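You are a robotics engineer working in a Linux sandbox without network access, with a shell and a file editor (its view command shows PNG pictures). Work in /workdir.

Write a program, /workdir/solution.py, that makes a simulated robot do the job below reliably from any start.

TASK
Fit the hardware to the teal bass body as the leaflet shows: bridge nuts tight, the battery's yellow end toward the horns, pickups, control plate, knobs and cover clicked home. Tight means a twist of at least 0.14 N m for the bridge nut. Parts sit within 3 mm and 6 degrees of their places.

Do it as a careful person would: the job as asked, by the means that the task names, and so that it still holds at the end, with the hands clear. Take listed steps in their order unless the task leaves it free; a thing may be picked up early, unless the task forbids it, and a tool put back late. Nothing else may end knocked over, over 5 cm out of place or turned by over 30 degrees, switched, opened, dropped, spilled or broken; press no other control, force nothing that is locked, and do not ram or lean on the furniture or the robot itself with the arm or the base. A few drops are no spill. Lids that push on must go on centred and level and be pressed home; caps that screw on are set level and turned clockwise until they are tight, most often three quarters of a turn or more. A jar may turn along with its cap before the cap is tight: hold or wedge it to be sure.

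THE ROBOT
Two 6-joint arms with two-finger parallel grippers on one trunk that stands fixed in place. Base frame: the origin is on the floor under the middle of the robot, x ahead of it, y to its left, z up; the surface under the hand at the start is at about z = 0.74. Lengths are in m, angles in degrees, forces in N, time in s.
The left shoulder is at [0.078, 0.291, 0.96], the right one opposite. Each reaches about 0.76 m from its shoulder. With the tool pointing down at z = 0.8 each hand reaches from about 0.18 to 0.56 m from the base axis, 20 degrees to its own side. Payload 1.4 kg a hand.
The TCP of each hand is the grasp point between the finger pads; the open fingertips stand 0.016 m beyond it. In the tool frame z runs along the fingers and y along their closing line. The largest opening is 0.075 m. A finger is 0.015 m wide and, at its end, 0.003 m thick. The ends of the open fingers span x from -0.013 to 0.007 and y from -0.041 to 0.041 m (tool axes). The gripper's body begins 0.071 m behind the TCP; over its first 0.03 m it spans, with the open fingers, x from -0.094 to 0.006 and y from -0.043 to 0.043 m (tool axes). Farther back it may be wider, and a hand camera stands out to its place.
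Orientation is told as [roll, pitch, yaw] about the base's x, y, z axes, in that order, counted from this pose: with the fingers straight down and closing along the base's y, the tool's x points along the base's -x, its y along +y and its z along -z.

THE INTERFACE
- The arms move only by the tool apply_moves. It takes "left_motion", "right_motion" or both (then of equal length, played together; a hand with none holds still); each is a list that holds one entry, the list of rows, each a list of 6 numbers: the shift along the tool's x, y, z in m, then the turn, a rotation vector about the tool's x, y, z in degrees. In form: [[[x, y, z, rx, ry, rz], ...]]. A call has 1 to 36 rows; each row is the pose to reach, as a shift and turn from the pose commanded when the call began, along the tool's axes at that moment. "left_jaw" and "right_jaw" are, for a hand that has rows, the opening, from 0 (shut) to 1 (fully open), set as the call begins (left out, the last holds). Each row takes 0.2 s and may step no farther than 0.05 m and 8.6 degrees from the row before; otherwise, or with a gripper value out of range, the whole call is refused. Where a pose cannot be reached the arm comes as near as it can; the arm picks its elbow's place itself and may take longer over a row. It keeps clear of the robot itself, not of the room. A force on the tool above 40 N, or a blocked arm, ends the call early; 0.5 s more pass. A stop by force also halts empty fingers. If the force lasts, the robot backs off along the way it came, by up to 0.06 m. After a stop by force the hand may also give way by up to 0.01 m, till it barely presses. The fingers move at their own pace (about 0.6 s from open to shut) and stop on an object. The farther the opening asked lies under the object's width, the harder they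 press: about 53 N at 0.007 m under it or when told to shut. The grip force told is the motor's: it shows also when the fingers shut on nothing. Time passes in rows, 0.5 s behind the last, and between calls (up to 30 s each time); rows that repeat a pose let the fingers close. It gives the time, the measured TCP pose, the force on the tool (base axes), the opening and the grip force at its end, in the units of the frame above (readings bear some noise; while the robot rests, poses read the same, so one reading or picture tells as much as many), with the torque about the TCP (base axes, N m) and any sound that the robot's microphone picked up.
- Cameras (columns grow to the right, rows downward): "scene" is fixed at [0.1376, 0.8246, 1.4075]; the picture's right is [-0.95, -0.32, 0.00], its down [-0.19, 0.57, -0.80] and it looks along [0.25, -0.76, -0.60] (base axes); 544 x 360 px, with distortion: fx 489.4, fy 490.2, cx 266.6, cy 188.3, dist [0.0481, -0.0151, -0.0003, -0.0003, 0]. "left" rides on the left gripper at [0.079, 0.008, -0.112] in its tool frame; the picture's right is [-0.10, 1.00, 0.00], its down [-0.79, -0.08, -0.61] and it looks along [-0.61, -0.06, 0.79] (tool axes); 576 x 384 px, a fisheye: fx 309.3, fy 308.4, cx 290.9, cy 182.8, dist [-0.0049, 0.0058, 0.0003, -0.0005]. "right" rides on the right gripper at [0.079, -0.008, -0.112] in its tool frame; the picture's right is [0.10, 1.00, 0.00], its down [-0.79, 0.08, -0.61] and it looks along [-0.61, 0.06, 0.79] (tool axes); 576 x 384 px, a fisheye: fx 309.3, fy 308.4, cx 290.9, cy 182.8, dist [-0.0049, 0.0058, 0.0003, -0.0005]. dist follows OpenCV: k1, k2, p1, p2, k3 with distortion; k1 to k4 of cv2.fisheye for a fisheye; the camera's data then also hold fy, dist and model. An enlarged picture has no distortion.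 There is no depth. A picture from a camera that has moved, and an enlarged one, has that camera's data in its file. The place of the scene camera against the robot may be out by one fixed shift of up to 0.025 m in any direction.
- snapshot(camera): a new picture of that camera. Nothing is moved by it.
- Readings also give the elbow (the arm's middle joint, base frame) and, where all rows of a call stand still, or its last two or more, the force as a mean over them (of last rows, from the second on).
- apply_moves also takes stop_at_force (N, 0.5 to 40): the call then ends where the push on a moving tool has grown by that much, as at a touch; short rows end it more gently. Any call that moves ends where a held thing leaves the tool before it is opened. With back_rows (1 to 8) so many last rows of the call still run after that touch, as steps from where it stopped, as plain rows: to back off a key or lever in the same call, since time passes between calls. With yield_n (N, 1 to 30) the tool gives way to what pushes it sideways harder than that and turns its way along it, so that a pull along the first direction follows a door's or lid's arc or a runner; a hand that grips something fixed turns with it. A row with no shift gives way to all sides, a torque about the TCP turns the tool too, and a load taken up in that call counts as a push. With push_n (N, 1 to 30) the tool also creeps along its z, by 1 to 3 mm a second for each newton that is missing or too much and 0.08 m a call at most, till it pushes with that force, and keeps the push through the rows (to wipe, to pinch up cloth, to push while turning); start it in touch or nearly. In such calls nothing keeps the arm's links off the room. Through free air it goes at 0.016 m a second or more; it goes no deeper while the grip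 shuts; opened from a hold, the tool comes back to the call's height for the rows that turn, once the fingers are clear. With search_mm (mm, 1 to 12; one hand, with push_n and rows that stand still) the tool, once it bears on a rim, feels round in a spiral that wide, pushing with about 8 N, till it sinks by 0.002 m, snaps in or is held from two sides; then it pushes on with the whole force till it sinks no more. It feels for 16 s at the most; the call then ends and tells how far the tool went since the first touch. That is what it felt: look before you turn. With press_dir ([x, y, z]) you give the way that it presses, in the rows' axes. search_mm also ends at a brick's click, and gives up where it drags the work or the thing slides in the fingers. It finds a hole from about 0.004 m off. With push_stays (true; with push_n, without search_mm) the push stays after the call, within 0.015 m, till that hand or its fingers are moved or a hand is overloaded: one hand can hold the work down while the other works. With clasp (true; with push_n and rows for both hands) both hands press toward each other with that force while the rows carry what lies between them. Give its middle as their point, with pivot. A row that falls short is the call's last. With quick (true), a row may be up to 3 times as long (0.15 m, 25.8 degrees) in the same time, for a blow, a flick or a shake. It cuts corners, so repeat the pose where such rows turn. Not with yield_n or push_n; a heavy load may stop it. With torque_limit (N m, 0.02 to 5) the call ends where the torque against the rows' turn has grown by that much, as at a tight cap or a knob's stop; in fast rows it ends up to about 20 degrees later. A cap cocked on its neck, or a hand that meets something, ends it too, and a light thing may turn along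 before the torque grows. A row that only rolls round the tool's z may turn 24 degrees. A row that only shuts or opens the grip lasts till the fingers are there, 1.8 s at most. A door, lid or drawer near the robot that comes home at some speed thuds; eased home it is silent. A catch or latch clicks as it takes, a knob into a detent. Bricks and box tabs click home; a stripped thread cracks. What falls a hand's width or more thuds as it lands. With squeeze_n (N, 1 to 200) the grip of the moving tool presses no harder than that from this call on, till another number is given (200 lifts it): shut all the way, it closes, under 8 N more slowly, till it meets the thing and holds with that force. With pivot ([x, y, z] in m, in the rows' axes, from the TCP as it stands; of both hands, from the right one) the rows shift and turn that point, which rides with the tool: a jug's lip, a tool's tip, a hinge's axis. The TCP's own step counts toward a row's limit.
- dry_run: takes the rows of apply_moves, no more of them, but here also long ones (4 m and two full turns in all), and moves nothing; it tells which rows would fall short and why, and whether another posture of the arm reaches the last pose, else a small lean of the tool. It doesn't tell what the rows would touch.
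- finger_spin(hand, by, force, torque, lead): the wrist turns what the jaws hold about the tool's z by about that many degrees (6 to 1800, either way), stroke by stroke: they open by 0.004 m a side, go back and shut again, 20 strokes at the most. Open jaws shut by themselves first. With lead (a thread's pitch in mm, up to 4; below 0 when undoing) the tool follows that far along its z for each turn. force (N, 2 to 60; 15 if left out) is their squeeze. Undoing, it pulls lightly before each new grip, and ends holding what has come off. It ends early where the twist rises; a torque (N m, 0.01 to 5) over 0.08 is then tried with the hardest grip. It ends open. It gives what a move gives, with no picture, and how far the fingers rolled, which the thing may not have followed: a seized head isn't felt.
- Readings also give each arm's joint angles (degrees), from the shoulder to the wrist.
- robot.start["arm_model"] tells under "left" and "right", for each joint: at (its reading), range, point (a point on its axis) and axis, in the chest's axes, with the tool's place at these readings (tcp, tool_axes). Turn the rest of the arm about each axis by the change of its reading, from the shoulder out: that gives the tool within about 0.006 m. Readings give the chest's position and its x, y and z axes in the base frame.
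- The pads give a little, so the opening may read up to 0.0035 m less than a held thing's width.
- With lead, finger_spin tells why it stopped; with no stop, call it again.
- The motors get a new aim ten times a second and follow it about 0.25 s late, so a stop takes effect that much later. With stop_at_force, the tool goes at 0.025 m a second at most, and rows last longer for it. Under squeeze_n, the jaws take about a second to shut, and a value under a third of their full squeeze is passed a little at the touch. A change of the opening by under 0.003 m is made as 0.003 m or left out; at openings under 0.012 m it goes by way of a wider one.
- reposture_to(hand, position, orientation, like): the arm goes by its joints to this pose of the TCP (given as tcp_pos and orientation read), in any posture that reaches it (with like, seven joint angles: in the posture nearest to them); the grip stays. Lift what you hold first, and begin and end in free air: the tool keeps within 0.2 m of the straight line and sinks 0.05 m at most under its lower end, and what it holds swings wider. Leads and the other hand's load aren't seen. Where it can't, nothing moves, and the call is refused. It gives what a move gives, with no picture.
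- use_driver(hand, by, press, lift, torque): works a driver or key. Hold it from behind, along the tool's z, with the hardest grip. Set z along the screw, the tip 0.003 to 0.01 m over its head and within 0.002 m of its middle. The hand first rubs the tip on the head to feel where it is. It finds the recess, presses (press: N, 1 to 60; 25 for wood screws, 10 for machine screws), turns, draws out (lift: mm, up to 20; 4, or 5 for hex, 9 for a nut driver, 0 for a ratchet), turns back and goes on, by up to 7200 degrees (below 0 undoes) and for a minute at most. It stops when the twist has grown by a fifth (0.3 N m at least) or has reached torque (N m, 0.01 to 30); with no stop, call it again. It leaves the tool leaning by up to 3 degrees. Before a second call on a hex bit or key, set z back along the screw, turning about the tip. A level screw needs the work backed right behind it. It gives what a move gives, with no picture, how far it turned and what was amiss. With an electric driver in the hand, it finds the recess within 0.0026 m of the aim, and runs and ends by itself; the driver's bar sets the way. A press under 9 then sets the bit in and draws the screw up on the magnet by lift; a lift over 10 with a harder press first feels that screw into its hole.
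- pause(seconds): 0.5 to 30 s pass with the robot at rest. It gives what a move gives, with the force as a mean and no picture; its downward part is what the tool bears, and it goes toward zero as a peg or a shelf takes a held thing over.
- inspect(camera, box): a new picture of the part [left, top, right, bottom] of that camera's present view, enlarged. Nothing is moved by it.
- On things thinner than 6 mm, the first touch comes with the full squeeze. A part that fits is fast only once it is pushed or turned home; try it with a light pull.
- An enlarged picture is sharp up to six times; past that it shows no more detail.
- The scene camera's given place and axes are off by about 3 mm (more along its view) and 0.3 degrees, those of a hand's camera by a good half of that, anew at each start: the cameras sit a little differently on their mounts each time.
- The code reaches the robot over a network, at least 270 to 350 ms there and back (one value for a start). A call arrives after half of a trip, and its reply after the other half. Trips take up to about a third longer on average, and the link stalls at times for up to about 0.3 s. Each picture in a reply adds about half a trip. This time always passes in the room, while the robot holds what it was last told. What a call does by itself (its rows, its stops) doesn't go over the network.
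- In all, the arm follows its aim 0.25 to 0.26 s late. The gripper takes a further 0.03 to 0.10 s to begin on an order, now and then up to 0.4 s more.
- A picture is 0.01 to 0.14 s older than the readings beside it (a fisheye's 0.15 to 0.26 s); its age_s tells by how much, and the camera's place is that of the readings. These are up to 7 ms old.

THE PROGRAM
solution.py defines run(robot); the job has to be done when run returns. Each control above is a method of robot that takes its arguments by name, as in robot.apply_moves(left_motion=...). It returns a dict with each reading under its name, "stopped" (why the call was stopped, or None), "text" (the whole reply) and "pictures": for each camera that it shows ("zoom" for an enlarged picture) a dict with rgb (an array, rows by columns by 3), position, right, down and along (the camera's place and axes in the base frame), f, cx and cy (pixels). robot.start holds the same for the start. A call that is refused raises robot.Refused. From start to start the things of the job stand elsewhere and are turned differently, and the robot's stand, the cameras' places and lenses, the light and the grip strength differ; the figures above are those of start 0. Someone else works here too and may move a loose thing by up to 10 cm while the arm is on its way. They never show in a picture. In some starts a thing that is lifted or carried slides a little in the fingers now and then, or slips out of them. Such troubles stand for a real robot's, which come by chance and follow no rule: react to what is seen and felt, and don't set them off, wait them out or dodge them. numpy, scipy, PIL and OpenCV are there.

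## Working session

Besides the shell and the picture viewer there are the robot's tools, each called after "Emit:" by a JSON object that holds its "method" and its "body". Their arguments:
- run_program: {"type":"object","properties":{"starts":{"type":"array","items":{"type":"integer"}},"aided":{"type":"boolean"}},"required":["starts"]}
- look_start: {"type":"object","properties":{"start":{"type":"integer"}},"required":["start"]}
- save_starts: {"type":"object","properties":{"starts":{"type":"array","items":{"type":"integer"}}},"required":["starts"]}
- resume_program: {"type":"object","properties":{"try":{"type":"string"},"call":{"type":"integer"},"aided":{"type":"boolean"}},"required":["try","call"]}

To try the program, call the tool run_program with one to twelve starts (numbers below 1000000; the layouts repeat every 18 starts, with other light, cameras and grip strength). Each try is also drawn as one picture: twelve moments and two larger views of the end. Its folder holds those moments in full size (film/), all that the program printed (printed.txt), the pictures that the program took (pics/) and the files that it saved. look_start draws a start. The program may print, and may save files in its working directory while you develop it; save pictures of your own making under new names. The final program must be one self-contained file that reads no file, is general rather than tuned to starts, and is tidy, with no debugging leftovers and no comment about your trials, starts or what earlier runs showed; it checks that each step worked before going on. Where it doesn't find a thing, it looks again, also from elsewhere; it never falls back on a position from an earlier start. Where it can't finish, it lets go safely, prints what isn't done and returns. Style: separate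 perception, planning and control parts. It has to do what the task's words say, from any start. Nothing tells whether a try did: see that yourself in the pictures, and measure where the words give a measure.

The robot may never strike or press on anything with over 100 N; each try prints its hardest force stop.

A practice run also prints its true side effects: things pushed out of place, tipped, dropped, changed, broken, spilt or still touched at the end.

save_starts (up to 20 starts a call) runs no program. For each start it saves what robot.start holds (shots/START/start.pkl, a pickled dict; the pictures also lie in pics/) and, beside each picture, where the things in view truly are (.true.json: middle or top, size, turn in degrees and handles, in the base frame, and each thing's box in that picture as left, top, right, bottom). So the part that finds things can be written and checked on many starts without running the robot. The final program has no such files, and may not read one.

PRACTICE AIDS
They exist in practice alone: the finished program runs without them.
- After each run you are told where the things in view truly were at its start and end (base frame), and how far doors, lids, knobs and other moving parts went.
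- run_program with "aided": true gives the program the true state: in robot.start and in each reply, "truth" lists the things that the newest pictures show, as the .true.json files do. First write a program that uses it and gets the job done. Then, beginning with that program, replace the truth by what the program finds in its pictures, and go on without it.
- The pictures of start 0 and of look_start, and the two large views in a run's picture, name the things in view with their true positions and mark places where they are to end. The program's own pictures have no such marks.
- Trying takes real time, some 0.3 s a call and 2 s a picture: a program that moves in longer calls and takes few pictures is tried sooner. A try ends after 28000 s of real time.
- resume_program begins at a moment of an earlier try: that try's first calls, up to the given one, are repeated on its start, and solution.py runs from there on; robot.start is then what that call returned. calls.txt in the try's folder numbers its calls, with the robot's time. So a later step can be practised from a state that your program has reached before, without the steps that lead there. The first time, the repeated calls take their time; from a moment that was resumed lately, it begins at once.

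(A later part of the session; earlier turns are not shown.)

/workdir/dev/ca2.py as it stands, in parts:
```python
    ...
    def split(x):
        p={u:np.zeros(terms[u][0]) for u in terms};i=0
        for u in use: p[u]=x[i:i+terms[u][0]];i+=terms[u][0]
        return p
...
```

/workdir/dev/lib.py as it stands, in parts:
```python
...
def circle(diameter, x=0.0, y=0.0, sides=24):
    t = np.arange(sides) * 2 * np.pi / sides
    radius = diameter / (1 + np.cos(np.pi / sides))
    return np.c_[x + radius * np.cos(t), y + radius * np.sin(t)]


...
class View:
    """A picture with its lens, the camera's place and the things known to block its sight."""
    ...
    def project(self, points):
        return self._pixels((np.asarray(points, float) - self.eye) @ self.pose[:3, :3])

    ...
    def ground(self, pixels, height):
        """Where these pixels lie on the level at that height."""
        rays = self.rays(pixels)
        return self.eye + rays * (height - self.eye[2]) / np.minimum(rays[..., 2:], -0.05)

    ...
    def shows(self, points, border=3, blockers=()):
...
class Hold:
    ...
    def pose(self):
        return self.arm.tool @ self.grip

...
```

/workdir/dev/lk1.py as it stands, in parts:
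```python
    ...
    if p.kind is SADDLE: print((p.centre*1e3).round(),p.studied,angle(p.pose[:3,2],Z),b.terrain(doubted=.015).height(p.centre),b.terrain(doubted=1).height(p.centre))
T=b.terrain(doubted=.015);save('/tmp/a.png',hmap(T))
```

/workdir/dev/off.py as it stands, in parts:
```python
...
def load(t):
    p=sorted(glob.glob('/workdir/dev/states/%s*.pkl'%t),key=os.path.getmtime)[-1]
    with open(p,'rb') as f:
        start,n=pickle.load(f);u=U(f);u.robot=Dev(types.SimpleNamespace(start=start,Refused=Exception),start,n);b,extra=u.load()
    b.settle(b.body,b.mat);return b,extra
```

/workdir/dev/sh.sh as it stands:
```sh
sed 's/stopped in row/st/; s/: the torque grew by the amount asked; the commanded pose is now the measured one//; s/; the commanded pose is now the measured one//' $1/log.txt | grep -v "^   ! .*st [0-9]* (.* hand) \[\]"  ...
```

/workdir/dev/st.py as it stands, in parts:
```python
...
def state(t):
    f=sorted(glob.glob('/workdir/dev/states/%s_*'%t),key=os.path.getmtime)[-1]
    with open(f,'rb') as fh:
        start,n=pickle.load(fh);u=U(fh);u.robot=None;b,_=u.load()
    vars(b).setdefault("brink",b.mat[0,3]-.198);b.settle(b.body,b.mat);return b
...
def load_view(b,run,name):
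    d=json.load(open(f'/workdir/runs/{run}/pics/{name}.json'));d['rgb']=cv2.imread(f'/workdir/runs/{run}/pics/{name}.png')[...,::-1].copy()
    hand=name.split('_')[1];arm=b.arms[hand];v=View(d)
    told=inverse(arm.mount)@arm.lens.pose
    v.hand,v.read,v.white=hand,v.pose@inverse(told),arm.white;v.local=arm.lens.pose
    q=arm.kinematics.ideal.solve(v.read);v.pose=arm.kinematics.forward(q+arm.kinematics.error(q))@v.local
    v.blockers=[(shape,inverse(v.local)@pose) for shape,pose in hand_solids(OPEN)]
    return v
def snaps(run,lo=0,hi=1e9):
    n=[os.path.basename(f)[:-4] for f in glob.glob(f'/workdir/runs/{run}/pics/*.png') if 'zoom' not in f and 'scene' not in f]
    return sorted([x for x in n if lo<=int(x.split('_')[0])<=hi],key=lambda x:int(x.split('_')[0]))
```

```bash
cd /workdir; cat dev/d_base.py; sed -n 1,95p src/50_views.py; cat src/40_models.py
```

```text
import pickle,time,sys,os,glob,json
np.set_printoptions(suppress=True,precision=2,linewidth=190)
KINDS={k.name:k for k in LEAFLET_ORDER}
TRUE_NAMES={'bass bridge':BRIDGE,'string saddle':SADDLE,'bass battery':BATTERY,'wide pickup':WIDE_PICKUP,'slim pickup':SLIM_PICKUP,'bridge nut':NUT,'control plate':PLATE,'dome knob':KNOB,'battery cover':COVER}
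def mm6(p): return twist(p)*[1e3,1e3,1e3,1,1,1]
class Dev:
    """robot wrapper that counts calls"""
    def __init__(s,robot,start=None,n=0): s._r=robot;s.start=start or robot.start;s.Refused=robot.Refused;s.n=n;s.truth=None
    def __getattr__(s,name):
        def f(**k):
            s.n+=1;r=getattr(s._r,name)(**k)
            if r.get('truth'): s.truth=r['truth']
            return r
        return f
def skey(r): return '%.1f_%s'%(r['time'],'_'.join('%d'%round(1e4*x) for x in list(r['left_tcp_pos'])+list(r['right_tcp_pos'])))
class P(pickle.Pickler):
    def persistent_id(s,o):
        if isinstance(o,Kind): return ('kind',o.name)
        if isinstance(o,Dev): return ('robot',)
        if isinstance(o,Terrain): return ('none',)
        if isinstance(o,Shape):
            for n,x in dict(globals(),**{'F%d'%i:f for i,f in FINGERS.items()}).items():
                if x is o: return ('shape',n)
        if isinstance(o,type) and o.__name__ in globals() and globals()[o.__name__] is o: return ('shape',o.__name__)
class U(pickle.Unpickler):
    def persistent_load(s,p):
        if p[0]=='kind': return KINDS[p[1]]
        if p[0]=='robot': return s.robot
        if p[0]=='shape': return dict(globals(),**{'F%d'%i:f for i,f in FINGERS.items()})[p[1]]
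def checkpoint(b,label,extra=None):
    r=b.link.robot;b.link.call('pause',seconds=.5)
    with open('/workdir/dev/states/%s.pkl'%skey(b.link.readings),'wb') as f:
        pickle.dump((r.start,r.n),f);P(f).dump((b,extra))
    print('CHECKPOINT',label,'call',r.n,'t',b.link.readings['time'])
def restore(robot):
    key=np.array(skey(robot.start).split('_'),float)
    if key[0]<1: return None,None
    fs=sorted(glob.glob('/workdir/dev/states/*.pkl'),key=os.path.getmtime)[::-1]
    d=[np.abs(np.array(os.path.basename(f)[:-4].split('_'),float)-key).sum() for f in fs];p=fs[int(np.argmin(d))];print('restore',skey(robot.start),p,min(d))
    with open(p,'rb') as f:
        start,n=pickle.load(f);u=U(f);u.robot=Dev(robot,start,n);b,extra=u.load()
    b.link.readings=robot.start;vars(b).setdefault("brink",b.mat[0,3]-.198);b.settle(b.body,b.mat);return b,extra
def layout_truth(start):
    best=None
    for s in range(18):
        d={}
        for c in ['scene','left','right']:
            for t in json.load(open(f'/workdir/shots/{s}/pics/000_{c}.true.json'))['things']: d[(t['name'],tuple(t['centre']))]=t
        tr=start['truth'];tr=tr['things'] if isinstance(tr,dict) else tr
        n=sum((t['name'],tuple(t['centre'])) in d for t in tr)
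        if best is None or n>best[0]: best=(n,list(d.values()))
    return best[1]
def truth_parts(b,things):
    t=[t for t in things if t['name']=='bass body'][0]
    fix=b.body@shift(-.0016,-.0029,-.0095)@inverse(shift(*t['centre'][:2],.7825)@turn(Z,t['yaw']));out=[]
    for t in things:
        if t['name'] in TRUE_NAMES:
            k=TRUE_NAMES[t['name']];out.append(Part(k,fix@shift(t['centre'])@turn(Z,t['yaw'])@turn(X,t['tilt'])@shift(-k.middle)))
    return out
def pic(name,v,items,blockers=()):
    im=(255*(v.rgb/255)**.8).astype(np.uint8).copy();cols=[(255,0,255),(0,255,0),(255,60,0),(0,160,255)]
    for k,(shape,pose) in enumerate(items):
        Q=apply(pose,shape.edges(apply(inverse(pose),v.eye)).points);Q=Q[v.shows(Q,0,blockers)]
        for p in v.project(Q): cv2.circle(im,(int(p[0]*16),int(p[1]*16)),14,cols[k%4],-1,cv2.LINE_AA,4)
    pic.n=getattr(pic,'n',0)+1
    pickle.dump(({k:x for k,x in vars(v).items() if k not in('cache','blockers')},[p for _,p in v.blockers],[p for _,p in items]),open('v_%03d_%s.pkl'%(pic.n,name),'wb'))
    cv2.putText(im,name,(3,20),0,.7,(255,255,0),2);cv2.imwrite('o_%03d_%s.png'%(pic.n,name),im[...,::-1])
def brief(r):
    t=r['text'];keep=[l for l in t.split('\n') if not any(l.startswith(x) for x in('left','right','chest','time','truth'))]
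    return ' / '.join(keep)[:300]
# ======================================================================================
# Perception: pictures, and fitting shapes to their edges
# ======================================================================================

class View:
    """A picture with its lens, the camera's place and the things known to block its sight."""

    def __init__(self, picture):
        self.rgb = np.asarray(picture["rgb"])
        self.size = np.array(self.rgb.shape[1::-1])
        u, _, v = np.linalg.svd(np.array([picture[k] for k in ("right", "down", "along")], float))
        self.pose = frame(*(u @ v), picture["position"])
        self.focal = np.array([picture["f"], picture.get("fy", picture["f"])], float)
        self.centre = np.array([picture["cx"], picture["cy"]], float)
        self.lens, self.dist = picture.get("model"), np.array(picture.get("dist", []), float)
        self.hand = self.read = self.local = None
        self.blockers = []
        self.white = np.ones(3)
        self.cache = {}

    @property
    def eye(self):
        return self.pose[:3, 3]

    def _pixels(self, local):
        x, y, z, k = local[..., 0], local[..., 1], local[..., 2], self.dist
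        if self.lens == "fisheye":
            r = np.hypot(x, y) + 1e-12
            t = np.arctan2(r, z)
            gain = t * np.polyval(np.r_[k[::-1], 1], t * t) / r
            return np.stack([x * gain, y * gain], -1) * self.focal + self.centre
        x, y = x / np.maximum(z, 1e-4), y / np.maximum(z, 1e-4)
        if self.lens:
            r = np.minimum(x * x + y * y, 1.5)
            gain = 1 + r * (k[0] + r * (k[1] + r * k[4]))
            x, y = (x * gain + 2 * k[2] * x * y + k[3] * (r + 2 * x * x),
                    y * gain + 2 * k[3] * x * y + k[2] * (r + 2 * y * y))
        return np.stack([x, y], -1) * self.focal + self.centre

    def project(self, points):
        return self._pixels((np.asarray(points, float) - self.eye) @ self.pose[:3, :3])

    def rays(self, pixels):
        """Directions (base axes) in which these pixels look."""
        flat = (np.asarray(pixels, float) - self.centre) / self.focal
        guess = flat.copy()
        for _ in range(5):
            r = np.linalg.norm(guess, axis=-1, keepdims=True) + 1e-12
            local = np.concatenate([guess * np.sin(r) / r, np.cos(r)] if self.lens == "fisheye"
                                   else [guess, np.ones_like(r)], -1)
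            guess += flat - (self._pixels(local) - self.centre) / self.focal
        return unit(local) @ self.pose[:3, :3].T

    def ground(self, pixels, height):
        """Where these pixels lie on the level at that height."""
        rays = self.rays(pixels)
        return self.eye + rays * (height - self.eye[2]) / np.minimum(rays[..., 2:], -0.05)

    def scale(self, point):
        """Pixels per metre at that point."""
        local = apply(inverse(self.pose), point)
        depth = np.linalg.norm(local) if self.lens == "fisheye" else max(local[2], 0.02)
        return self.focal[0] / depth

    def shows(self, points, border=3, blockers=()):
        pixels = self.project(points)
        seen = ((pixels > border) & (pixels < self.size - 1 - border)).all(-1)
        mine = [(shape, self.pose @ pose, 1.5 * MM) for shape, pose in self.blockers]
        for shape, pose, margin in mine + list(blockers):
            if seen.any():
                back = inverse(pose)
                seen[seen] = ~shape.hides(apply(back, self.eye), apply(back, points[seen]), margin)
        return seen

    def clear(self):
        """The pixels that the camera's own hand does not cover."""
        if "clear" not in self.cache:
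            columns, rows = (np.arange(1.5, n, 4) for n in self.size)
            far = self.eye + self.rays(np.stack(np.meshgrid(columns, rows), -1).reshape(-1, 2))
            mask = self.shows(far, 0).reshape(len(rows), -1).astype(np.uint8)
            mask = cv2.erode(mask, np.ones((3, 3), np.uint8))
            self.cache["clear"] = cv2.resize(mask, tuple(self.size.tolist())) > 0
        return self.cache["clear"]

    def balance(self, white):
        self.white, self.cache = white, {}

    def smooth(self, octave):
        """The picture in balanced colours, blurred for steps of 2 ** octave pixels."""
        if octave not in self.cache:
            image = self.rgb.astype(np.float32) * (self.white.mean() / self.white).astype("f")
            self.cache[octave] = cv2.GaussianBlur(image, (0, 0), 0.55 * 2 ** octave)
        return self.cache[octave]


# ======================================================================================
# Models: the hand, the bass body and its hardware
# ======================================================================================

TIP = 0.016
OPEN = 0.075

# Sections of a finger (mm): tool z, far and near edge along x, inner and outer face along y.
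FINGER_SECTIONS = [(15, -6.9, 7.2, 0.1, 2.35), (-10.6, -25.2, 7.2, 0.1, 6.8),
                   (-27, -41.2, 7.2, 1.5, 13.5), (-43, -70.4, 2.3, 3.1, 23.9),
                   (-62, -95, 7, 3.1, 26)]


def finger_shape(side, sections):
    return Shape([Solid([(x, side * y, z) for z, far, near, inner, outer in pair
                         for x in (far, near) for y in (inner, outer)], "black")
                  for pair in zip(sections, sections[1:])], step=1.5, creases=0)


FINGERS = {side: finger_shape(side, FINGER_SECTIONS) for side in (1, -1)}
FINGER_ENDS = {side: finger_shape(side, FINGER_SECTIONS[:3]) for side in (1, -1)}
RAILS = Shape([Solid(brick(104, 90, -100, -61, x=-44), "black")], step=50)


def hand_solids(opening):
    """What a hand's own camera sees of it, in the tool's frame."""
    return [(FINGERS[s], shift(0, s * opening / 2, 0)) for s in (1, -1)] + [(RAILS, np.eye(4))]


def spline(points, parts=4):
    points, count = np.array(points, float), len(points)
    run = np.r_[0, np.cumsum(np.linalg.norm(np.diff(points, axis=0), axis=1) ** 0.5)]
    at = np.interp(np.linspace(0, count - 1, parts * (count - 1) + 1), np.arange(count), run)
    return CubicSpline(run, points)(at)


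# The body's frame has its origin in the top face and x toward the horns.
BODY_HEIGHT, BODY_FILLET = 0.040, 4.7
BODY_OUTLINE = spline([
    (152.4, 27.7), (146.1, 34.6), (136.7, 42.6), (136.3, 59.2), (149.7, 71.5), (170.5, 80.3),
    (190.5, 87.9), (194.1, 95), (184.1, 103.6), (159.9, 107.3), (125.2, 105.9), (90.5, 99),
    (55.1, 93.9), (19.9, 99.4), (-15.3, 111.2), (-50.3, 123.6), (-89.9, 127), (-124.6, 120.1),
    (-157.6, 97.5), (-181.6, 63.4), (-194, 19.5), (-197.4, -25), (-192.8, -64.2),
    (-175.4, -96.6), (-147.6, -120.7), (-99.8, -132.8), (-60.6, -129.8), (-20.7, -117.9),
    (19.2, -102.9), (54.9, -96.2), (90.3, -101), (119.9, -103.3), (146.9, -99.1),
    (157.3, -90.4), (150.2, -79.8), (135.6, -68.5), (123.7, -54.6), (128.3, -39.4),
    (141.5, -31.9), (152.4, -30.7)])
NECK_POCKET = np.array([(150, 27.9), (87.5, 27.9), (84.5, 24.9), (84.5, -24.9), (87.5, -27.9),
                        (150, -27.9)])
CAVITIES = [rounded(37.2, 91.2, 3.4, -55.5), rounded(21.2, 91.2, 3.4, 24.5),
            rounded(109.2, 23.2, 4.3, -85.5, -100)]
STUDS, STUD_HEIGHT = [(-135.5, -54), (-135.5, 54)], 20.5
BOX, BOX_HEIGHT = (-75.5, 95), 8

BODY = Shape(
    [Solid(layers(circle(4.8, *stud, 12), 0, STUD_HEIGHT), "chrome") for stud in STUDS]
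    + [Solid(brick(56.1, 24.7, 0, BOX_HEIGHT, 0, *BOX), "black")],
    [Mark(layers(cavity, 0), "black") for cavity in CAVITIES]
    + [Mark(layers(BODY_OUTLINE, -BODY_FILLET), "teal", 0.5, closed=False, fillet=BODY_FILLET),
       Mark(layers(NECK_POCKET, 0), weight=0.5, closed=False),
       Mark(layers(rounded(50.5, 19.1, 0, *BOX), BOX_HEIGHT), "black")], step=2.5)
BODY_BLOCK = Shape([Solid(layers(BODY_OUTLINE[::4] * 1.03, -40, 0))], step=50)


# The mat's frame has its origin in the top face, 159 mm behind the front edge, and x toward
# the leaflet. The platform is the robot's own, in the base frame.
TABLE_TOP, MAT_TOP = 0.74, 0.752
BODY_TOP = MAT_TOP + BODY_HEIGHT
MAT = Shape([Solid(brick(525, 779, -12, 0, x=103.5))], step=6, creases=1)
LEAFLET = Shape([Solid([(x, y, z) for x, z in ((171.4, 0), (325.5, 272.5), (360, 0))
                        for y in (-211, 211)])], step=6, creases=1)
MAT_LINES = Shape(LEAFLET.solids, [Mark(layers(rounded(517, 771, 0, 103.5), 0), "grey")], 6, 1)
SURROUNDINGS = Shape([Solid(brick(700, 500, -12, 70, x=100, y=side * 820)) for side in (1, -1)]
                     + [Solid(brick(500, 2000, -12, 270, x=630))], step=200)
PLATFORM = Shape([Solid(brick(300, 900, 790, 850))]
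                 + [Solid(layers(circle(100, 60, y, 12), 850, 1000)) for y in (-300, 300)],
                 step=200)
```

```bash
cd /workdir/dev; export OMP_NUM_THREADS=1; cat > vv1.py <<'E'
from st import *
def ld(f):
    d,bl,it=pickle.load(open(f,'rb'));v=View.__new__(View);vars(v).update(d);v.cache={};v.blockers=[];return v
ims=[]
for run,ns,p in (('044_start79',(92,94,100,102),(.162,.150,.754)),('044_start68',(90,92,99,103,105),None)):
    for n in ns:
        v=ld('/workdir/runs/%s/v_%03d_trouble.pkl'%(run,n))
        c=v.ground(np.array([[288.,288]]),.754)[0]
        # where does the platform edge lie, supposing z=.85
        g=cv2.GaussianBlur(v.rgb.astype('f'),(0,0),2)
        sat=(g[...,0]-g[...,2])
        pts=[]
        for col in (40,150,288,420,530):
            s=sat[:,col];k=np.argmax(s>sat[5,col]+14);pts.append((col,k))
        e=v.ground(np.array(pts,float),.85)
        print(run,n,'eye',(v.eye*1e3).round(),'centre',(c*1e3).round(),'edge x @.85',(e[:,0]*1e3).round(1))
E
python3 vv1.py; sh sh.sh ../runs/044_start68 | grep -A60 "== saddle 3" | cut -c1-200 | head -70
```

```text
044_start79 92 eye [136. 186. 967.] centre [195. 144. 754.] edge x @.85 [162.7 162.7 162.8 162.9 163. ]
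044_start79 94 eye [144. 188. 922.] centre [184. 149. 754.] edge x @.85 [148.2 163.  164.8 168.1 169.1]
044_start79 100 eye [140. 199. 946.] centre [191. 145. 754.] edge x @.85 [163.2 163.2 163.2 163.3 163.3]
044_start79 102 eye [143. 175. 929.] centre [183. 145. 754.] edge x @.85 [146.6 147.8 164.2 150.5 151.6]
044_start68 90 eye [151. 125. 920.] centre [177. 149. 754.] edge x @.85 [165.1 165.1 165.2 165.1 165.2]
044_start68 92 eye [144. 120. 934.] centre [181. 152. 754.] edge x @.85 [164.7 164.8 164.7 164.8 164.8]
044_start68 99 eye [146. 213. 927.] centre [178. 165. 754.] edge x @.85 [144.2 165.1 165.2 165.2 165.3]
044_start68 103 eye [147. 179. 910.] centre [179. 191. 754.] edge x @.85 [165.8 165.8 165.9 165.9 165.9]
044_start68 105 eye [149. 167. 919.] centre [182. 192. 754.] edge x @.85 [166. 166. 166. 166. 166.]
== saddle 3
  study [685|1021] saddle (179 149 748) T90 s0.49 n 3 sup 0.66 col 1.00 sure 1.2
  plan [685|1025] left  c14.0 r1.0 w14 o25 0>0 rest (322 195 760)
  TROUBLE [687|1029] the saddle does not lie as it did
Trying again: the saddle does not lie as it did.
== saddle 3
  study [703|1047] saddle (179 148 748) T89 s0.49 n 3 sup 0.65 col 0.99 sure 0.8
  plan [703|1049] left  c17.0 r4.0 w14 o25 1>0 rest (322 195 760)
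  TROUBLE [705|1052] the saddle does not lie as it did
Trying again: the saddle does not lie as it did.
== saddle 3
   ! [718|1070]  ["left hand out of reach, approached as far as the arm can: row 15 (row 15: the arm would meet the robot's body; short by 0.003 m and 8.0 degrees)"]
   ! [719|1070]  ["left hand out of reach, approached as far as the arm can: row 1 (row 1: the arm would meet the robot's body; short by 0.005 m and 7.0 degrees)"]
  study [724|1079] saddle (179 150 748) T89 s0.49 n 3 sup 0.51 col 0.98 sure 0.9
  plan DRAG [724|1100] left r6.0 (0.0 30.0 0.0) 30 -150
   ! [726|1106]  ["left hand out of reach, approached as far as the arm can: row 6 (row 6: the arm would meet the robot's body; short by 0.004 m and 3.0 degrees)"]
  sight (-1.0 0.9 1.0) 0.6 deg sup 0.76
   ! [728|1108]  ["left hand out of reach, approached as far as the arm can: row 1 (row 1: the arm would meet the robot's body; short by 0.009 m and 1.0 degrees)"]
   ! [729|1108]  ["left hand out of reach, approached as far as the arm can: row 1 (row 1: the arm would meet the robot's body; short by 0.013 m and 3.0 degrees)"]
   ! [730|1108]  ["left hand out of reach, approached as far as the arm can: row 1 (row 1: the arm would meet the robot's body; short by 0.011 m and 2.0 degrees)"]
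   bear 3 (0.4 0.1 -0.3) 0.2 deg F (1 1 3)
  TROUBLE [751|1130] the saddle is not where it was
Trying again: the saddle is not where it was.
== saddle 3
  exam pale (297 113 800) 39 []
  exam yellow (180 166 760) 17 ['saddle (181 167 748) T90 s0.67']
find 76 missing {} exams 26 [763|1144] ['saddle (181 167 748) T90 s0.67']
  study [773|1160] saddle (182 164 748) T90 s0.67 n 3 sup 0.61 col 0.99 sure 2.0
  plan [773|1179] left ROUGH c5.0 r5.0 w23 o33 6>6 rest (324 215 760)
  TROUBLE [775|1187] the saddle does not lie as it did
Trying again: the saddle does not lie as it did.
== saddle 3
  study [793|1207] saddle (182 163 748) T89 s0.67 n 3 sup 0.60 col 0.99 sure 0.8
  plan DRAG [793|1228] left r7.5 (0.0 30.0 0.0) 30 -135
   ! [796|1236]  ["left hand out of reach, approached as far as the arm can: row 5 (row 5: the arm would meet the robot's body; short by 0.006 m and 0.0 degrees)"]
  sight (0.5 0.9 1.8) 0.2 deg sup 0.81
   ! [798|1237]  ["left hand out of reach, approached as far as the arm can: row 1 (row 1: the arm would meet the robot's body; short by 0.007 m and 1.0 degrees)"]
   ! [799|1238]  ["left hand out of reach, approached as far as the arm can: row 1 (row 1: the arm would meet the robot's body; short by 0.008 m and 0.0 degrees)"]
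   ! [800|1238]  ["left hand out of reach, approached as far as the arm can: row 1 (row 1: the arm would meet the robot's body; short by 0.012 m and 1.0 degrees)"]
   bear 3 (0.3 0.2 -0.3) 0.3 deg F (0 1 2)
  study [819|1260] saddle (184 190 748) T90 s0.67 n 3 sup 0.65 col 0.99 sure 2.0
  plan [819|1262] left  c14.4 r1.4 w14 o25 7>8 rest (385 243 760)
  TROUBLE [821|1267] the saddle does not lie as it did
Trying again: the saddle does not lie as it did.
== saddle 3
  study [838|1289] saddle (183 189 748) T90 s0.67 n 3 sup 0.61 col 0.99 sure 2.1
  plan [838|1292] left  c17.2 r4.2 w14 o25 0>0 rest (322 195 760)
  TROUBLE [841|1297] the saddle does not lie as it did
Trying again: the saddle does not lie as it did.
== saddle 3
  study [857|1318] saddle (183 189 748) T90 s0.67 n 3 sup 0.65 col 0.99 sure 1.6
  plan [857|1338] left  c19.5 r6.1 w14 o25 22>23 rest (334 210 760)
  sight (1.9 1.9 1.1) 0.1 deg sup 0.46
  held (0.6 0.0 -0.5 0.1 -0.3 -0.1) 0.72 w13.4
  held (0.4 0.0 -0.8 0.0 -0.3 -0.0) 0.77 w13.4
  plan [874|1362] left  c8.0 r2.1 w14 o25 -53>29 rest (385 193 752)
  sight (1.4 0.7 1.2) 0.4 deg sup 0.66
  held (0.2 0.4 0.6 -0.1 -0.5 -0.0) 0.63 w13.3
  held (-1.2 0.3 1.1 0.1 0.6 0.0) 0.62 w13.3
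  plan [890|1378] left  c1.4 r1.1 w16 o27 -8>-8 
  sight (2.0 1.8 0.3) 0.6 deg sup 0.68
  held (-1.9 -0.1 1.7 -0.1 0.5 0.1) 0.80 w14.8
   aim off (-3.5 -0.5 13.9 -0.1 1.1 -0.8) held (-0.1 -0.1 0.4 0.0 0.9 0.1) 0.75 seat (1.0 0.2 -0.4) 0.82 0.91
   aim off (0.2 0.5 7.0 0.2 -0.0 -0.2) held (0.0 0.1 0.3 -0.1 0.0 0.1) 0.75 seat (0.7 -0.1 -0.5) 0.82 0.91
   aim off (-0.3 -0.4 -2.5 0.0 -0.4 0.0) held (0.1 0.0 0.0 0.1 -0.4 -0.1) 0.73 seat (0.4 0.2 -0.7) 0.77 0.91
   aim off (-1.6 -0.8 -0.6 0.1 -0.8 -0.0) held (0.2 0.0 0.4 0.0 -0.9 -0.0) 0.71 seat (1.3 1.5 -0.7) 0.78 0.90
   aim off (1.6 1.1 0.1 -0.0 -1.4 0.1) held (0.1 0.2 -0.2 -0.1 -1.0 0.0) 0.73 seat (1.2 1.2 -0.7) 0.78 0.90
   aim off (1.9 -0.5 -0.0 -0.0 -0.4 -0.0) held (0.1 -0.1 0.1 0.0 -0.2 -0.0) 0.72 seat (1.2 1.2 -0.7) 0.81 0.90
   aim off (-1.2 0.7 -7.1 0.2 2.5 0.1) held (-0.4 0.0 0.1 0.0 2.5 -0.0) 0.66 seat (0.6 0.0 -0.5) 0.77 0.90
  measure [941|1436] 0.1 [([0.39, 0.065, 0.806], 0)]
```

```bash
cd /workdir/dev; export OMP_NUM_THREADS=1; grep CHECKPOINT ../runs/044_start79/log.txt | tail -2;grep CHECKPOINT ../runs/044_start68/log.txt | sed -n 8,10p; cat > vv2.py <<'E'
from st import *
b=state('1563.0');run='044_start79'
ims=[]
for n in snaps(run):
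    v=load_view(b,run,n)
    P=np.array([(.15,y,.85) for y in np.linspace(-.4,.4,41)])
    s=v.shows(P,5)&((P-v.eye)@v.pose[:3,2]>0)
    if s.sum()>8: print(n,(v.eye*1e3).round(),s.sum())
E
python3 vv2.py
```

```text
CHECKPOINT saddle call 601 t 1383.5
CHECKPOINT saddle call 692 t 1563.0
CHECKPOINT saddle call 602 t 1339.8
CHECKPOINT saddle call 638 t 1395.7
CHECKPOINT saddle call 675 t 1454.7
009_left [ 192.  104. 1050.] 22
020_left [526. 159. 976.] 26
024_left [300. 259. 995.] 15
031_left [ 284.  -15. 1083.] 13
046_right [ 417.   61. 1062.] 13
054_right [  46. -149. 1006.] 33
061_right [ 259. -116. 1081.] 18
076_right [ 301. -213. 1013.] 26
081_right [ 425. -228. 1000.] 13
089_left [ 466.  420. 1021.] 19
091_left [ 383.  500. 1023.] 12
097_left [ 290.  291. 1019.] 16
158_right [ 325. -225.  961.] 9
206_right [ 404. -376.  979.] 12
213_right [ 313. -538.  959.] 16
285_left [344. 381. 973.] 16
458_left [513. 467. 962.] 15
699_left [189. 496. 958.] 22
760_left [298. 279. 928.] 9
764_left [300.  89. 955.] 9
774_left [291. 190. 966.] 9
788_left [ 388.  183. 1064.] 22
796_left [299. 225. 946.] 12
799_left [337.  97. 926.] 22
807_left [ 409.  186. 1041.] 24
814_left [286. 254. 957.] 17
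822_left [299. 117. 952.] 17
839_left [ 157.  -56. 1046.] 9
845_left [ 366.  136. 1077.] 13
849_left [298. 132. 956.] 10
852_left [290. 277. 918.] 11
855_left [283. 213. 952.] 14
865_left [297. 173. 957.] 10
868_left [303. 261. 921.] 10
871_left [338. 129. 918.] 21
875_left [ 206.  -82. 1096.] 14
879_left [ 281.  196. 1053.] 23
885_left [ 381.  172. 1061.] 17
890_left [ 176.  -39. 1079.] 14
900_left [ 428.  105. 1066.] 13
```

```bash
cd /workdir/dev; export OMP_NUM_THREADS=1; cat > vv3.py <<'E'
from st import *
b=state('1563.0');run='044_start79'
ims=[]
for n in '020_left 054_right 799_left 807_left 839_left 871_left'.split():
    v=load_view(b,run,n);im=cv2.resize((255*(v.rgb/255)**.7).astype(np.uint8),None,fx=1.3,fy=1.3)
    for x,z,col in((.15,.85,(255,0,0)),(.15,.79,(0,255,0)),(.15,.88,(0,128,255))):
        P=np.array([(x,y,z) for y in np.linspace(-.45,.45,181)])
        for p in v.project(P[v.shows(P,1)])*1.3: cv2.circle(im,(int(p[0]),int(p[1])),1,col,-1)
    cv2.putText(im,n+str((v.eye*1e3).round()),(3,20),0,.6,(255,255,0),2);ims.append(im)
cv2.imwrite('/tmp/a.png',np.vstack([np.hstack(ims[i:i+2]) for i in(0,2,4)])[...,::-1])
E
python3 vv3.py
```

```text
(no output)
```

View /tmp/a.png

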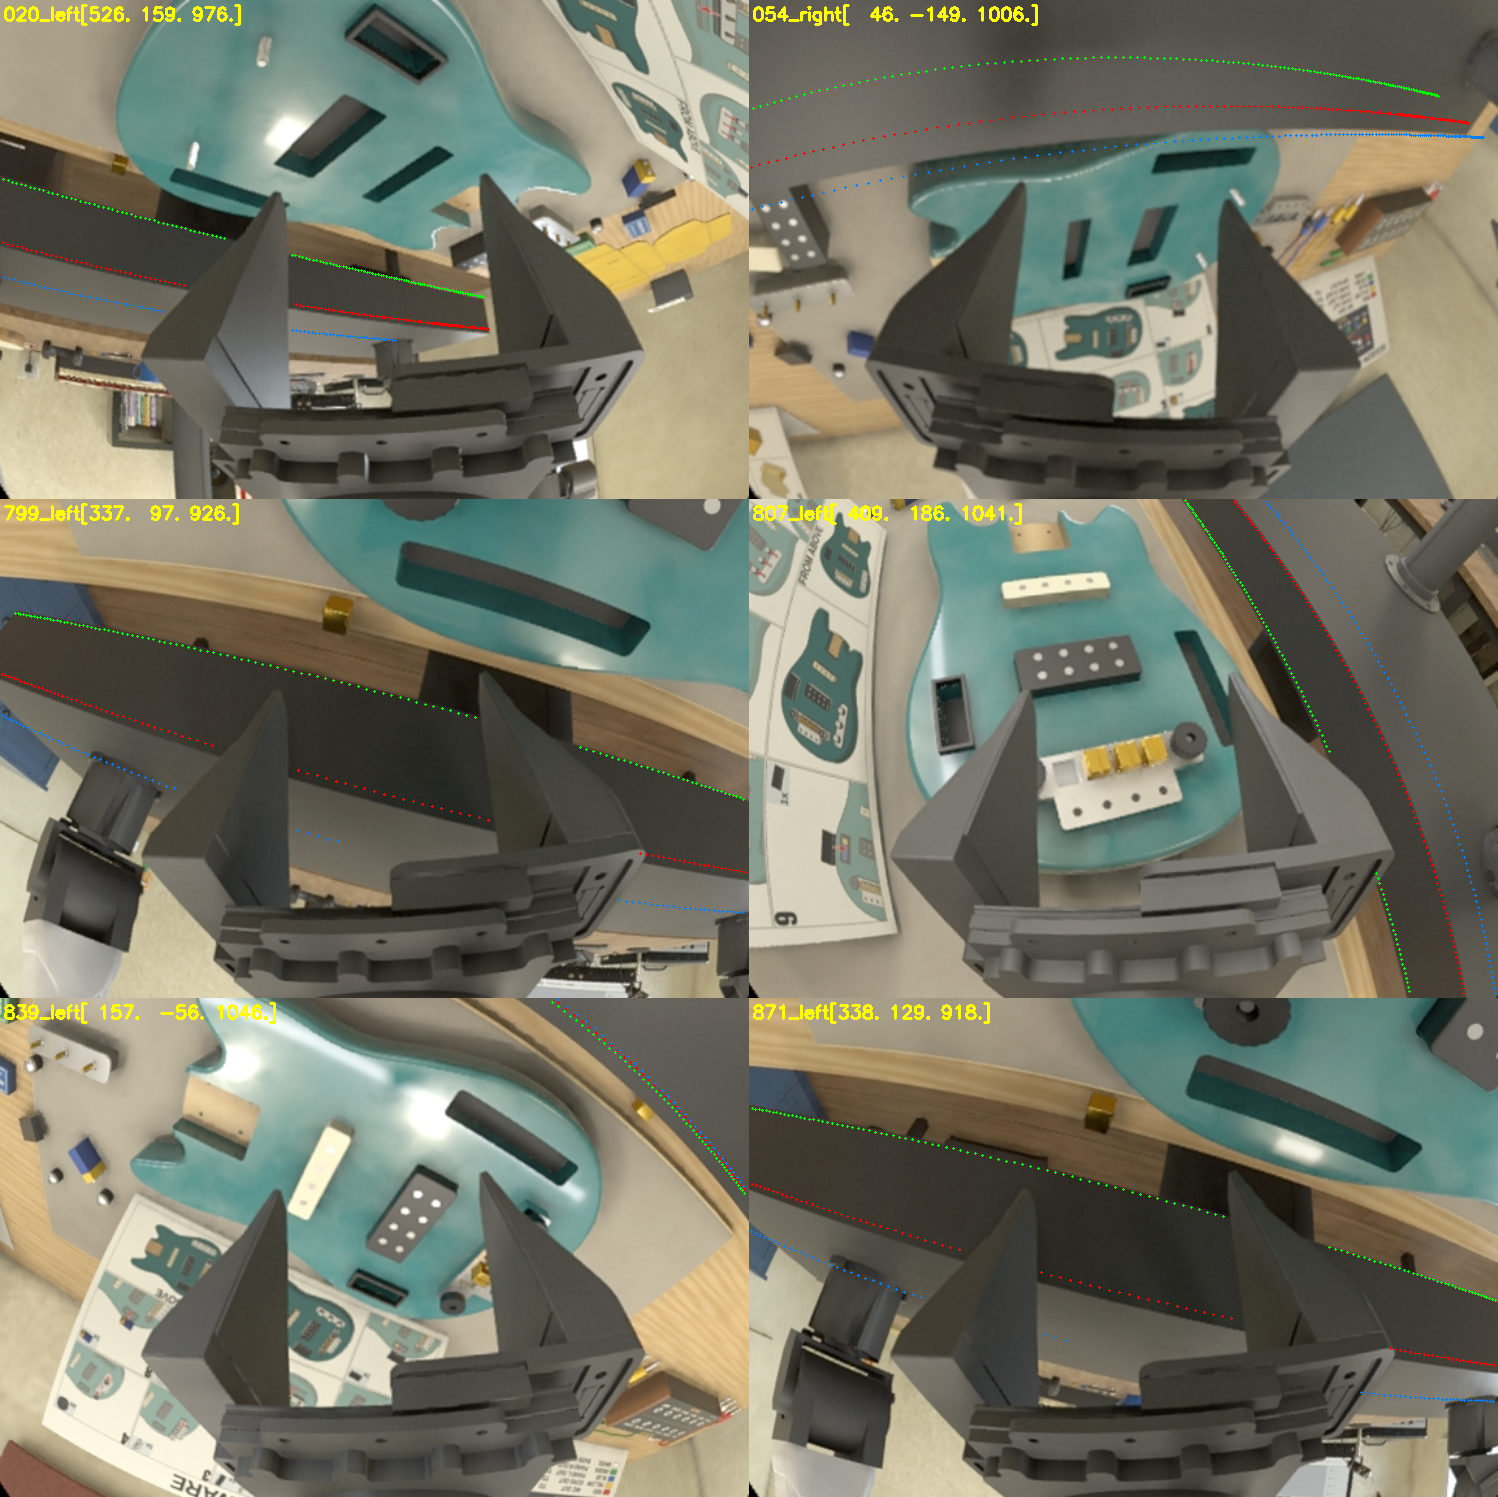

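```bash
cd /workdir/dev; export OMP_NUM_THREADS=1; for s in 68 69 52 53 54; do grep CHECKPOINT ../runs/044_start$s/log.txt | sed -n 3p; done; cat > vv4.py <<'E'
from st import *
ims=[]
for run in sys.argv[1:]:
    t=[l.split()[-1] for l in open('/workdir/runs/%s/log.txt'%run) if l.startswith('CHECKPOINT')][2]
    b=state(t)
    xs=np.arange(.13,.181,.001);zs=np.arange(.77,.9,.001);S=np.zeros((len(zs),len(xs)))
    for n in snaps(run):
        v=load_view(b,run,n)
        ys=np.linspace(-.4,.4,81);P=np.array([(.155,y,.85) for y in ys])
        s=v.shows(P,25)&((P-v.eye)@v.pose[:3,2]>0.03)&(np.linalg.norm(P-v.eye,axis=1)<.35)
        if s.sum()<8: continue
        g=cv2.GaussianBlur(np.log(v.rgb.astype('f').mean(2)+8),(0,0),.8)
        G=np.minimum(np.hypot(cv2.Sobel(g,-1,1,0),cv2.Sobel(g,-1,0,1)),.4)
        Q=np.stack(np.broadcast_arrays(xs[None,:,None],ys[s][None,None],zs[:,None,None]),-1)
        px=v.project(Q).astype('f');val=cv2.remap(G,px[...,0].reshape(-1,s.sum()),px[...,1].reshape(-1,s.sum()),1).reshape(len(zs),len(xs),-1)
        S+=np.percentile(val,30,axis=2)
    for lo,hi in((.77,.82),(.82,.9)):
        m=(zs>lo)&(zs<hi);k=np.unravel_index(S[m].argmax(),S[m].shape);print(run,xs[k[1]].round(3),zs[m][k[0]].round(3),end=' ')
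    print(b.body[:3,3],b.brink)
    ims.append(cv2.resize((255*S/S.max()).astype(np.uint8)[::-1],None,fx=4,fy=4))
cv2.imwrite('/tmp/a.png',np.hstack(ims))
E
python3 vv4.py 044_start79 044_start68 044_start69 044_start52 044_start53 044_start54
```

```text
CHECKPOINT wide pickup call 184 t 447.8
CHECKPOINT wide pickup call 166 t 417.1
CHECKPOINT wide pickup call 147 t 389.6
CHECKPOINT wide pickup call 160 t 387.6
CHECKPOINT wide pickup call 173 t 433.7
044_start79 0.161 0.797 044_start79 0.161 0.86 [ 0.34 -0.03  0.79] 0.14810394908687194
044_start68 0.162 0.795 044_start68 0.162 0.859 [ 0.36 -0.07  0.79] 0.14803210283554719
044_start69 0.157 0.797 044_start69 0.157 0.86 [ 0.34 -0.02  0.79] 0.1421594290758853
044_start52 0.15 0.784 044_start52 0.166 0.864 [ 0.45 -0.03  0.79] 0.24711050324031306
044_start53 0.166 0.805 044_start53 0.159 0.86 [0.33 0.07 0.79] 0.14437842102258808
044_start54 0.163 0.797 044_start54 0.164 0.861 [0.45 0.02 0.79] 0.24841149176483326
```

View /tmp/a.png

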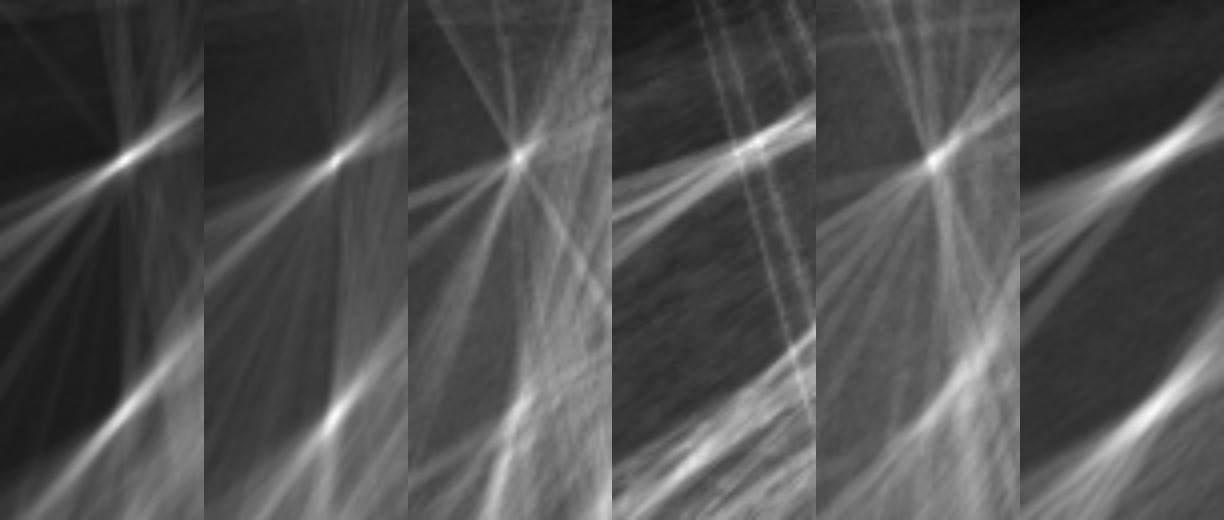

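```bash
cd /workdir/dev; ls k*.py; for f in kc1.py kc7.py kd1.py kd2.py kd3.py; do echo "--- $f"; cat $f; done
```

```text
kc1.py
kc2.py
kc3.py
kc4.py
kc5.py
kc6.py
kc7.py
kc8.py
kc9.py
kd1.py
kd2.py
kd3.py
kin.py
--- kc1.py
import sys;sys.path.insert(0,'/workdir/dev')
from st import *
import re
out,model,chest=pickle.load(open('/workdir/runs/039_start7/probe.pkl','rb'))
K=Kinematics({'arm_model':model,'chest position':chest},'left')
def boxd(P):
    d=np.abs(P-[0,0,.85])-[.15,.45,.03]
    return np.linalg.norm(np.maximum(d,0),axis=-1)+np.minimum(d.max(-1),0)
C=[];free=[]
for poses,text,op,d in out:
    m=re.search(r"\(row (\d+): the arm would meet the robot's body; short by ([\d.]+) m and ([\d.]+)",text)
    if not m: 
        if 'every' in text: free.append((poses[-1],op,d))
        continue
    k=int(m[1])-1
    if k<6: continue
    C.append((shift(-d*float(m[2]))@poses[k],op,d,float(m[3])))
print(len(C),len(free))
if 'kc1' in sys.argv[0]:
  rows=[]
  for T,op,d,deg in C+[(T,op,d,-1) for T,op,d in free]:
    q=K.solve(T);el,wr,pa,_=K.links(q)
    ds=dict(cam=boxd(apply(T,CAMERA_STALK[:1])).min()-.012,block=boxd(apply(T,HAND_BLOCK)).min(),motor=boxd(apply(T,HAND_MOTOR)).min()-.0285,root=boxd(finger_points(T[None],FINGER_ROOT,op)).min(),j5=boxd(apply(pa,np.array([(-0.065, 0, 0), (-0.03, 0, 0), (0, 0, -0.035)]))).min()-.03)
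    w=min(ds,key=ds.get)
    P=np.vstack([HAND_BLOCK]);loc=P[boxd(apply(T,P)).argmin()]*1e3
    rows.append((w,deg<0,round(ds[w]*1e3),op,d[2],deg,{k:int(v*1e3) for k,v in ds.items()},loc))
  for w in ds:
    for f in (False,True):
      for op in (.075,.025):
        print(w,'free' if f else 'contact',op,sorted(r[2] for r in rows if r[0]==w and r[1]==f and abs(r[3]-op)<.01))
--- kc7.py
from kc1 import *
Ts=np.array([c[0] for c in C]+[f[0] for f in free]);ops=np.array([c[1] for c in C]+[f[1] for f in free]);con=np.arange(len(Ts))<len(C)
rng=np.random.default_rng(int(sys.argv[1]))
def bd(P,b):
    lo=np.array([-.15,-.45,b[1]*MM]);hi=np.array([b[0]*MM,.45,b[2]*MM]);d=np.maximum(lo-P,P-hi)
    return np.linalg.norm(np.maximum(d,0),axis=-1)+np.minimum(d.max(-1),0)
def boxpts(x0,x1,y0,y1,z0,z1,n=7):
    a=np.linspace(0,1,n);P=[]
    for i in (0,1):
        for j in (0,1):
            P+=[np.c_[a,0*a+i,0*a+j],np.c_[0*a+i,a,0*a+j],np.c_[0*a+i,0*a+j,a]]
    return (np.vstack(P)*[x1-x0,y1-y0,z1-z0]+[x0,y0,z0])*MM
F=finger_points(Ts,np.vstack([FINGER_END,FINGER_ROOT]),ops);Mo=apply(Ts,HAND_MOTOR)
def dists(p):
    b=np.r_[150,p[:2]];m,xa,xb,yb,z0,z1,fxa,fxb,fy,fz0,fz1,rm,cx,cz,ch,mf,cy=p[2:]
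    return np.array([bd(apply(Ts,boxpts(xa,xb,-yb,yb,z0,z1)),b).min(1)*1e3-m,
      bd(finger_points(Ts,boxpts(fxa,fxb,0,fy,fz0,fz1),ops),b).min(1)*1e3-m,
      bd(Mo,b).min(1)*1e3-rm,
      bd(apply(Ts@shift(cx*MM,cy*MM,cz*MM)@turn(Y,-37.6)@turn(Z,-5.7),boxpts(-ch,ch,-ch,ch,-ch,ch,3)),b).min(1)*1e3-m,
      bd(F,b).min(1)*1e3-mf])
def res(p):
    d=dists(p).min(0);return np.where(con,d,np.minimum(d,0))
best=None
for it in range(8):
    p0=np.array([790,853,15,-95,7,43,-100,-60,-95,7,26,-80,-45,40,92,-122,5,10.,8]);p0+=rng.normal(0,3,19);p0[:2]+=rng.normal(0,10,2)
    r=least_squares(lambda p:np.r_[res(p),.02*(p-p0)],p0,loss='cauchy',f_scale=3,max_nfev=40)
    e=res(r.x);print(round(r.cost),r.x.round(0),np.percentile(np.abs(e[con]),[50,75,90,97]))
    if best is None or r.cost<best.cost: best=r
e=res(best.x);w=dists(best.x).argmin(0)
for k in range(5): print(k,np.sort(e[con&(w==k)]).round().astype(int))
for i in np.flatnonzero((np.abs(e)>4)): print(e[i].round(),w[i],ops[i],con[i],(Ts[i,:3,3]*1e3).round(),'pitch',pit(Ts[i]),'yaw',int(heading(Ts[i,:3,0])),K.solve(Ts[i]).round())
--- kd1.py
import sys;sys.path.insert(0,'/workdir/dev')
from st import *
import re,collections
out,model,chest=pickle.load(open('/workdir/runs/043_start7/probe.pkl','rb'))
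KS={h:Kinematics({'arm_model':model,'chest position':chest},h) for h in HANDS}
ground=Terrain.flat(.74).plus([(PLATFORM,np.eye(4))])
C=[];free=[];why=collections.Counter()
for hand,poses,text,op,d in out:
    m=re.search(r"\(row (\d+): ([^;]*); short by ([\d.]+) m and ([\d.]+)",text)
    if not m:
        why['free' if 'every' in text else text[:60]]+=1
        if 'every' in text: free+=[(hand,T,op) for T in poses[5::4]]+[(hand,poses[-1],op)]
        continue
    k=int(m[1])-1;why[m[2]+str(k<6)]+=1
    if k<6 or 'meet' not in m[2]: continue
    C.append((hand,shift(-d*float(m[3]))@poses[k],op,d,float(m[3]),float(m[4]),poses[k]))
    free+=[(hand,T,op) for T in poses[5:max(k-3,5):4]]
if 'kd1' in sys.argv[0]:
  print(why,len(C),len(free))
  n=0
  for hand,T,op,d,s,deg,Tk in C:
    K=KS[hand];q=K.solve(Tk);ok=arm_fits(ground,K,q[None],op)[0]
    if not ok: continue
    n+=1
    q=K.solve(T);el,wr,pa,_=K.links(q)
    def cd(P):
        P=np.atleast_2d(P);r=np.linalg.norm(P[:,:2]-K.base[:2],axis=1);k=r.argmin();return '%3d@%4d'%(r[k]*1e3,P[k,2]*1e3)
    if n<70: print(hand[0],(T[:3,3]*1e3).round(),pit(T),int(heading(T[:3,0])),d.round(1),s,deg,'q',q.round(),'cam',cd(apply(T,CAMERA_STALK[:1])),'blk',cd(apply(T,HAND_BLOCK)),'mot',cd(apply(T,HAND_MOTOR)),'j5',cd(apply(pa,np.array([(-0.065, 0, 0)]))),'wr',cd(wr[:3,3]))
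  print(n,KS['left'].base)
--- kd2.py
from kd1 import *
import kc1
rows=[(h,T,op) for h,T,op,*_ in C]+[('left',c[0],c[1]) for c in kc1.C]
nc=len(rows);rows+=free[::3]+[('left',f[0],f[1]) for f in kc1.free]
Ts=np.array([r[1] for r in rows]);ops=np.array([r[2] for r in rows]);con=np.arange(len(rows))<nc;side=np.array([1 if r[0]=='left' else -1 for r in rows])
Q=np.array([KS[r[0]].solve(r[1]) for r in rows]);L=[np.array(x) for x in zip(*[KS[r[0]].links(q) for r,q in zip(rows,Q)])]
def bd(P):
    d=np.maximum(np.array([-.15,-.45,.79])-P,P-np.array([.15,.45,.85]))
    return (np.linalg.norm(np.maximum(d,0),axis=-1)+np.minimum(d.max(-1),0))*1e3
def cd(P,R,top):
    r=np.hypot(P[...,0]-.06,np.abs(P[...,1])-.3)*1e3-R;z=P[...,2]*1e3-top
    return np.hypot(np.maximum(r,0),np.maximum(z,0))+np.minimum(np.maximum(r,z),0)
def line(*cs): return np.vstack([np.linspace(a,b,7) for a,b in zip(cs,cs[1:])])*MM
def parts(p):
    R,top,tx,ty,tz,cx,cy,cz,bz,by=p[:10]
    F=finger_points(Ts,FINGER_GUARD,ops)
    tip=finger_points(Ts,line((2,2,-10),(tx,ty,tz),(-tx,ty,tz),(-22,2,-10)),ops)
    cam=apply(Ts,np.array([[cx,0,cz]])*MM)+(side*cy*MM)[:,None,None]*Ts[:,None,:3,1]
    blk=apply(Ts,line((7,by,bz),(7,-by,bz),(-95,-by,bz),(-95,by,bz),(7,by,bz)))
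    return F,tip,cam,blk,apply(Ts,HAND_MOTOR),L[1][:,None,:3,3]
names='F tip cam blk mot wr'.split()
def dists(p):
    ps=parts(p);m=p[10:16]
    return np.array([bd(P).min(1)-k for P,k in zip(ps,m)]+[cd(P,*p[:2]).min(1)-k for P,k in zip(ps,m)])
def res(p):
    d=dists(p).min(0);return np.where(con,d,np.minimum(d,0))
if 'kd2' in sys.argv[0]:
  rng=np.random.default_rng(0);best=None
  for it in range(4):
    p0=np.array([50,1000,5,2,14,91,8,-121,-82,43,19,19,29,15,40,40.])+rng.normal(0,1.5,16)
    r=least_squares(lambda p:np.r_[res(p),.03*(p-p0)],p0,loss='cauchy',f_scale=3,max_nfev=30)
    e=res(r.x);print(round(r.cost),r.x.round(0),np.percentile(np.abs(e[con]),[50,75,90,97]))
    if best is None or r.cost<best.cost: best=r
  e=res(best.x);w=dists(best.x).argmin(0)
  for k in range(12):
    x=e[con&(w==k)];f=e[~con&(w==k)]
    if len(x): print(names[k%6],'col' if k>5 else 'box',len(x),np.percentile(x,[0,10,50,90,100]).round(1),'free',f.min(initial=0).round(1))
  for i in np.flatnonzero((e>5)): print(e[i].round(),names[w[i]%6],w[i]>5,ops[i],con[i],(Ts[i,:3,3]*1e3).round(),'pitch',pit(Ts[i]),'yaw',int(heading(Ts[i,:3,0])),Q[i].round())
  np.save('/tmp/kd.npy',best.x)
--- kd3.py
from kd2 import *
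p=np.load('/tmp/kd.npy');F,tip,cam,blk,mot,wr=parts(p)
box=np.min([bd(F).min(1)-19,bd(cam).min(1)-29,bd(tip).min(1)-14],0)
cc=con&(box>2);print(cc.sum(),(~con).sum())
for top in (1000,1040,1200):
  for Rf,Rc in ((50,50),(55,55),(55,60),(60,60),(60,65),(65,70)):
    d=np.min([cd(F,Rf,top).min(1)-19,cd(cam,Rc,top).min(1)-29,cd(mot,Rf,top).min(1)-44],0)
    print(top,Rf,Rc,'missed >0,>4,>8:',[(d[cc]>k).sum() for k in (0,4,8)],'free refused',((d<0)&~con&(box>0)).sum())
```

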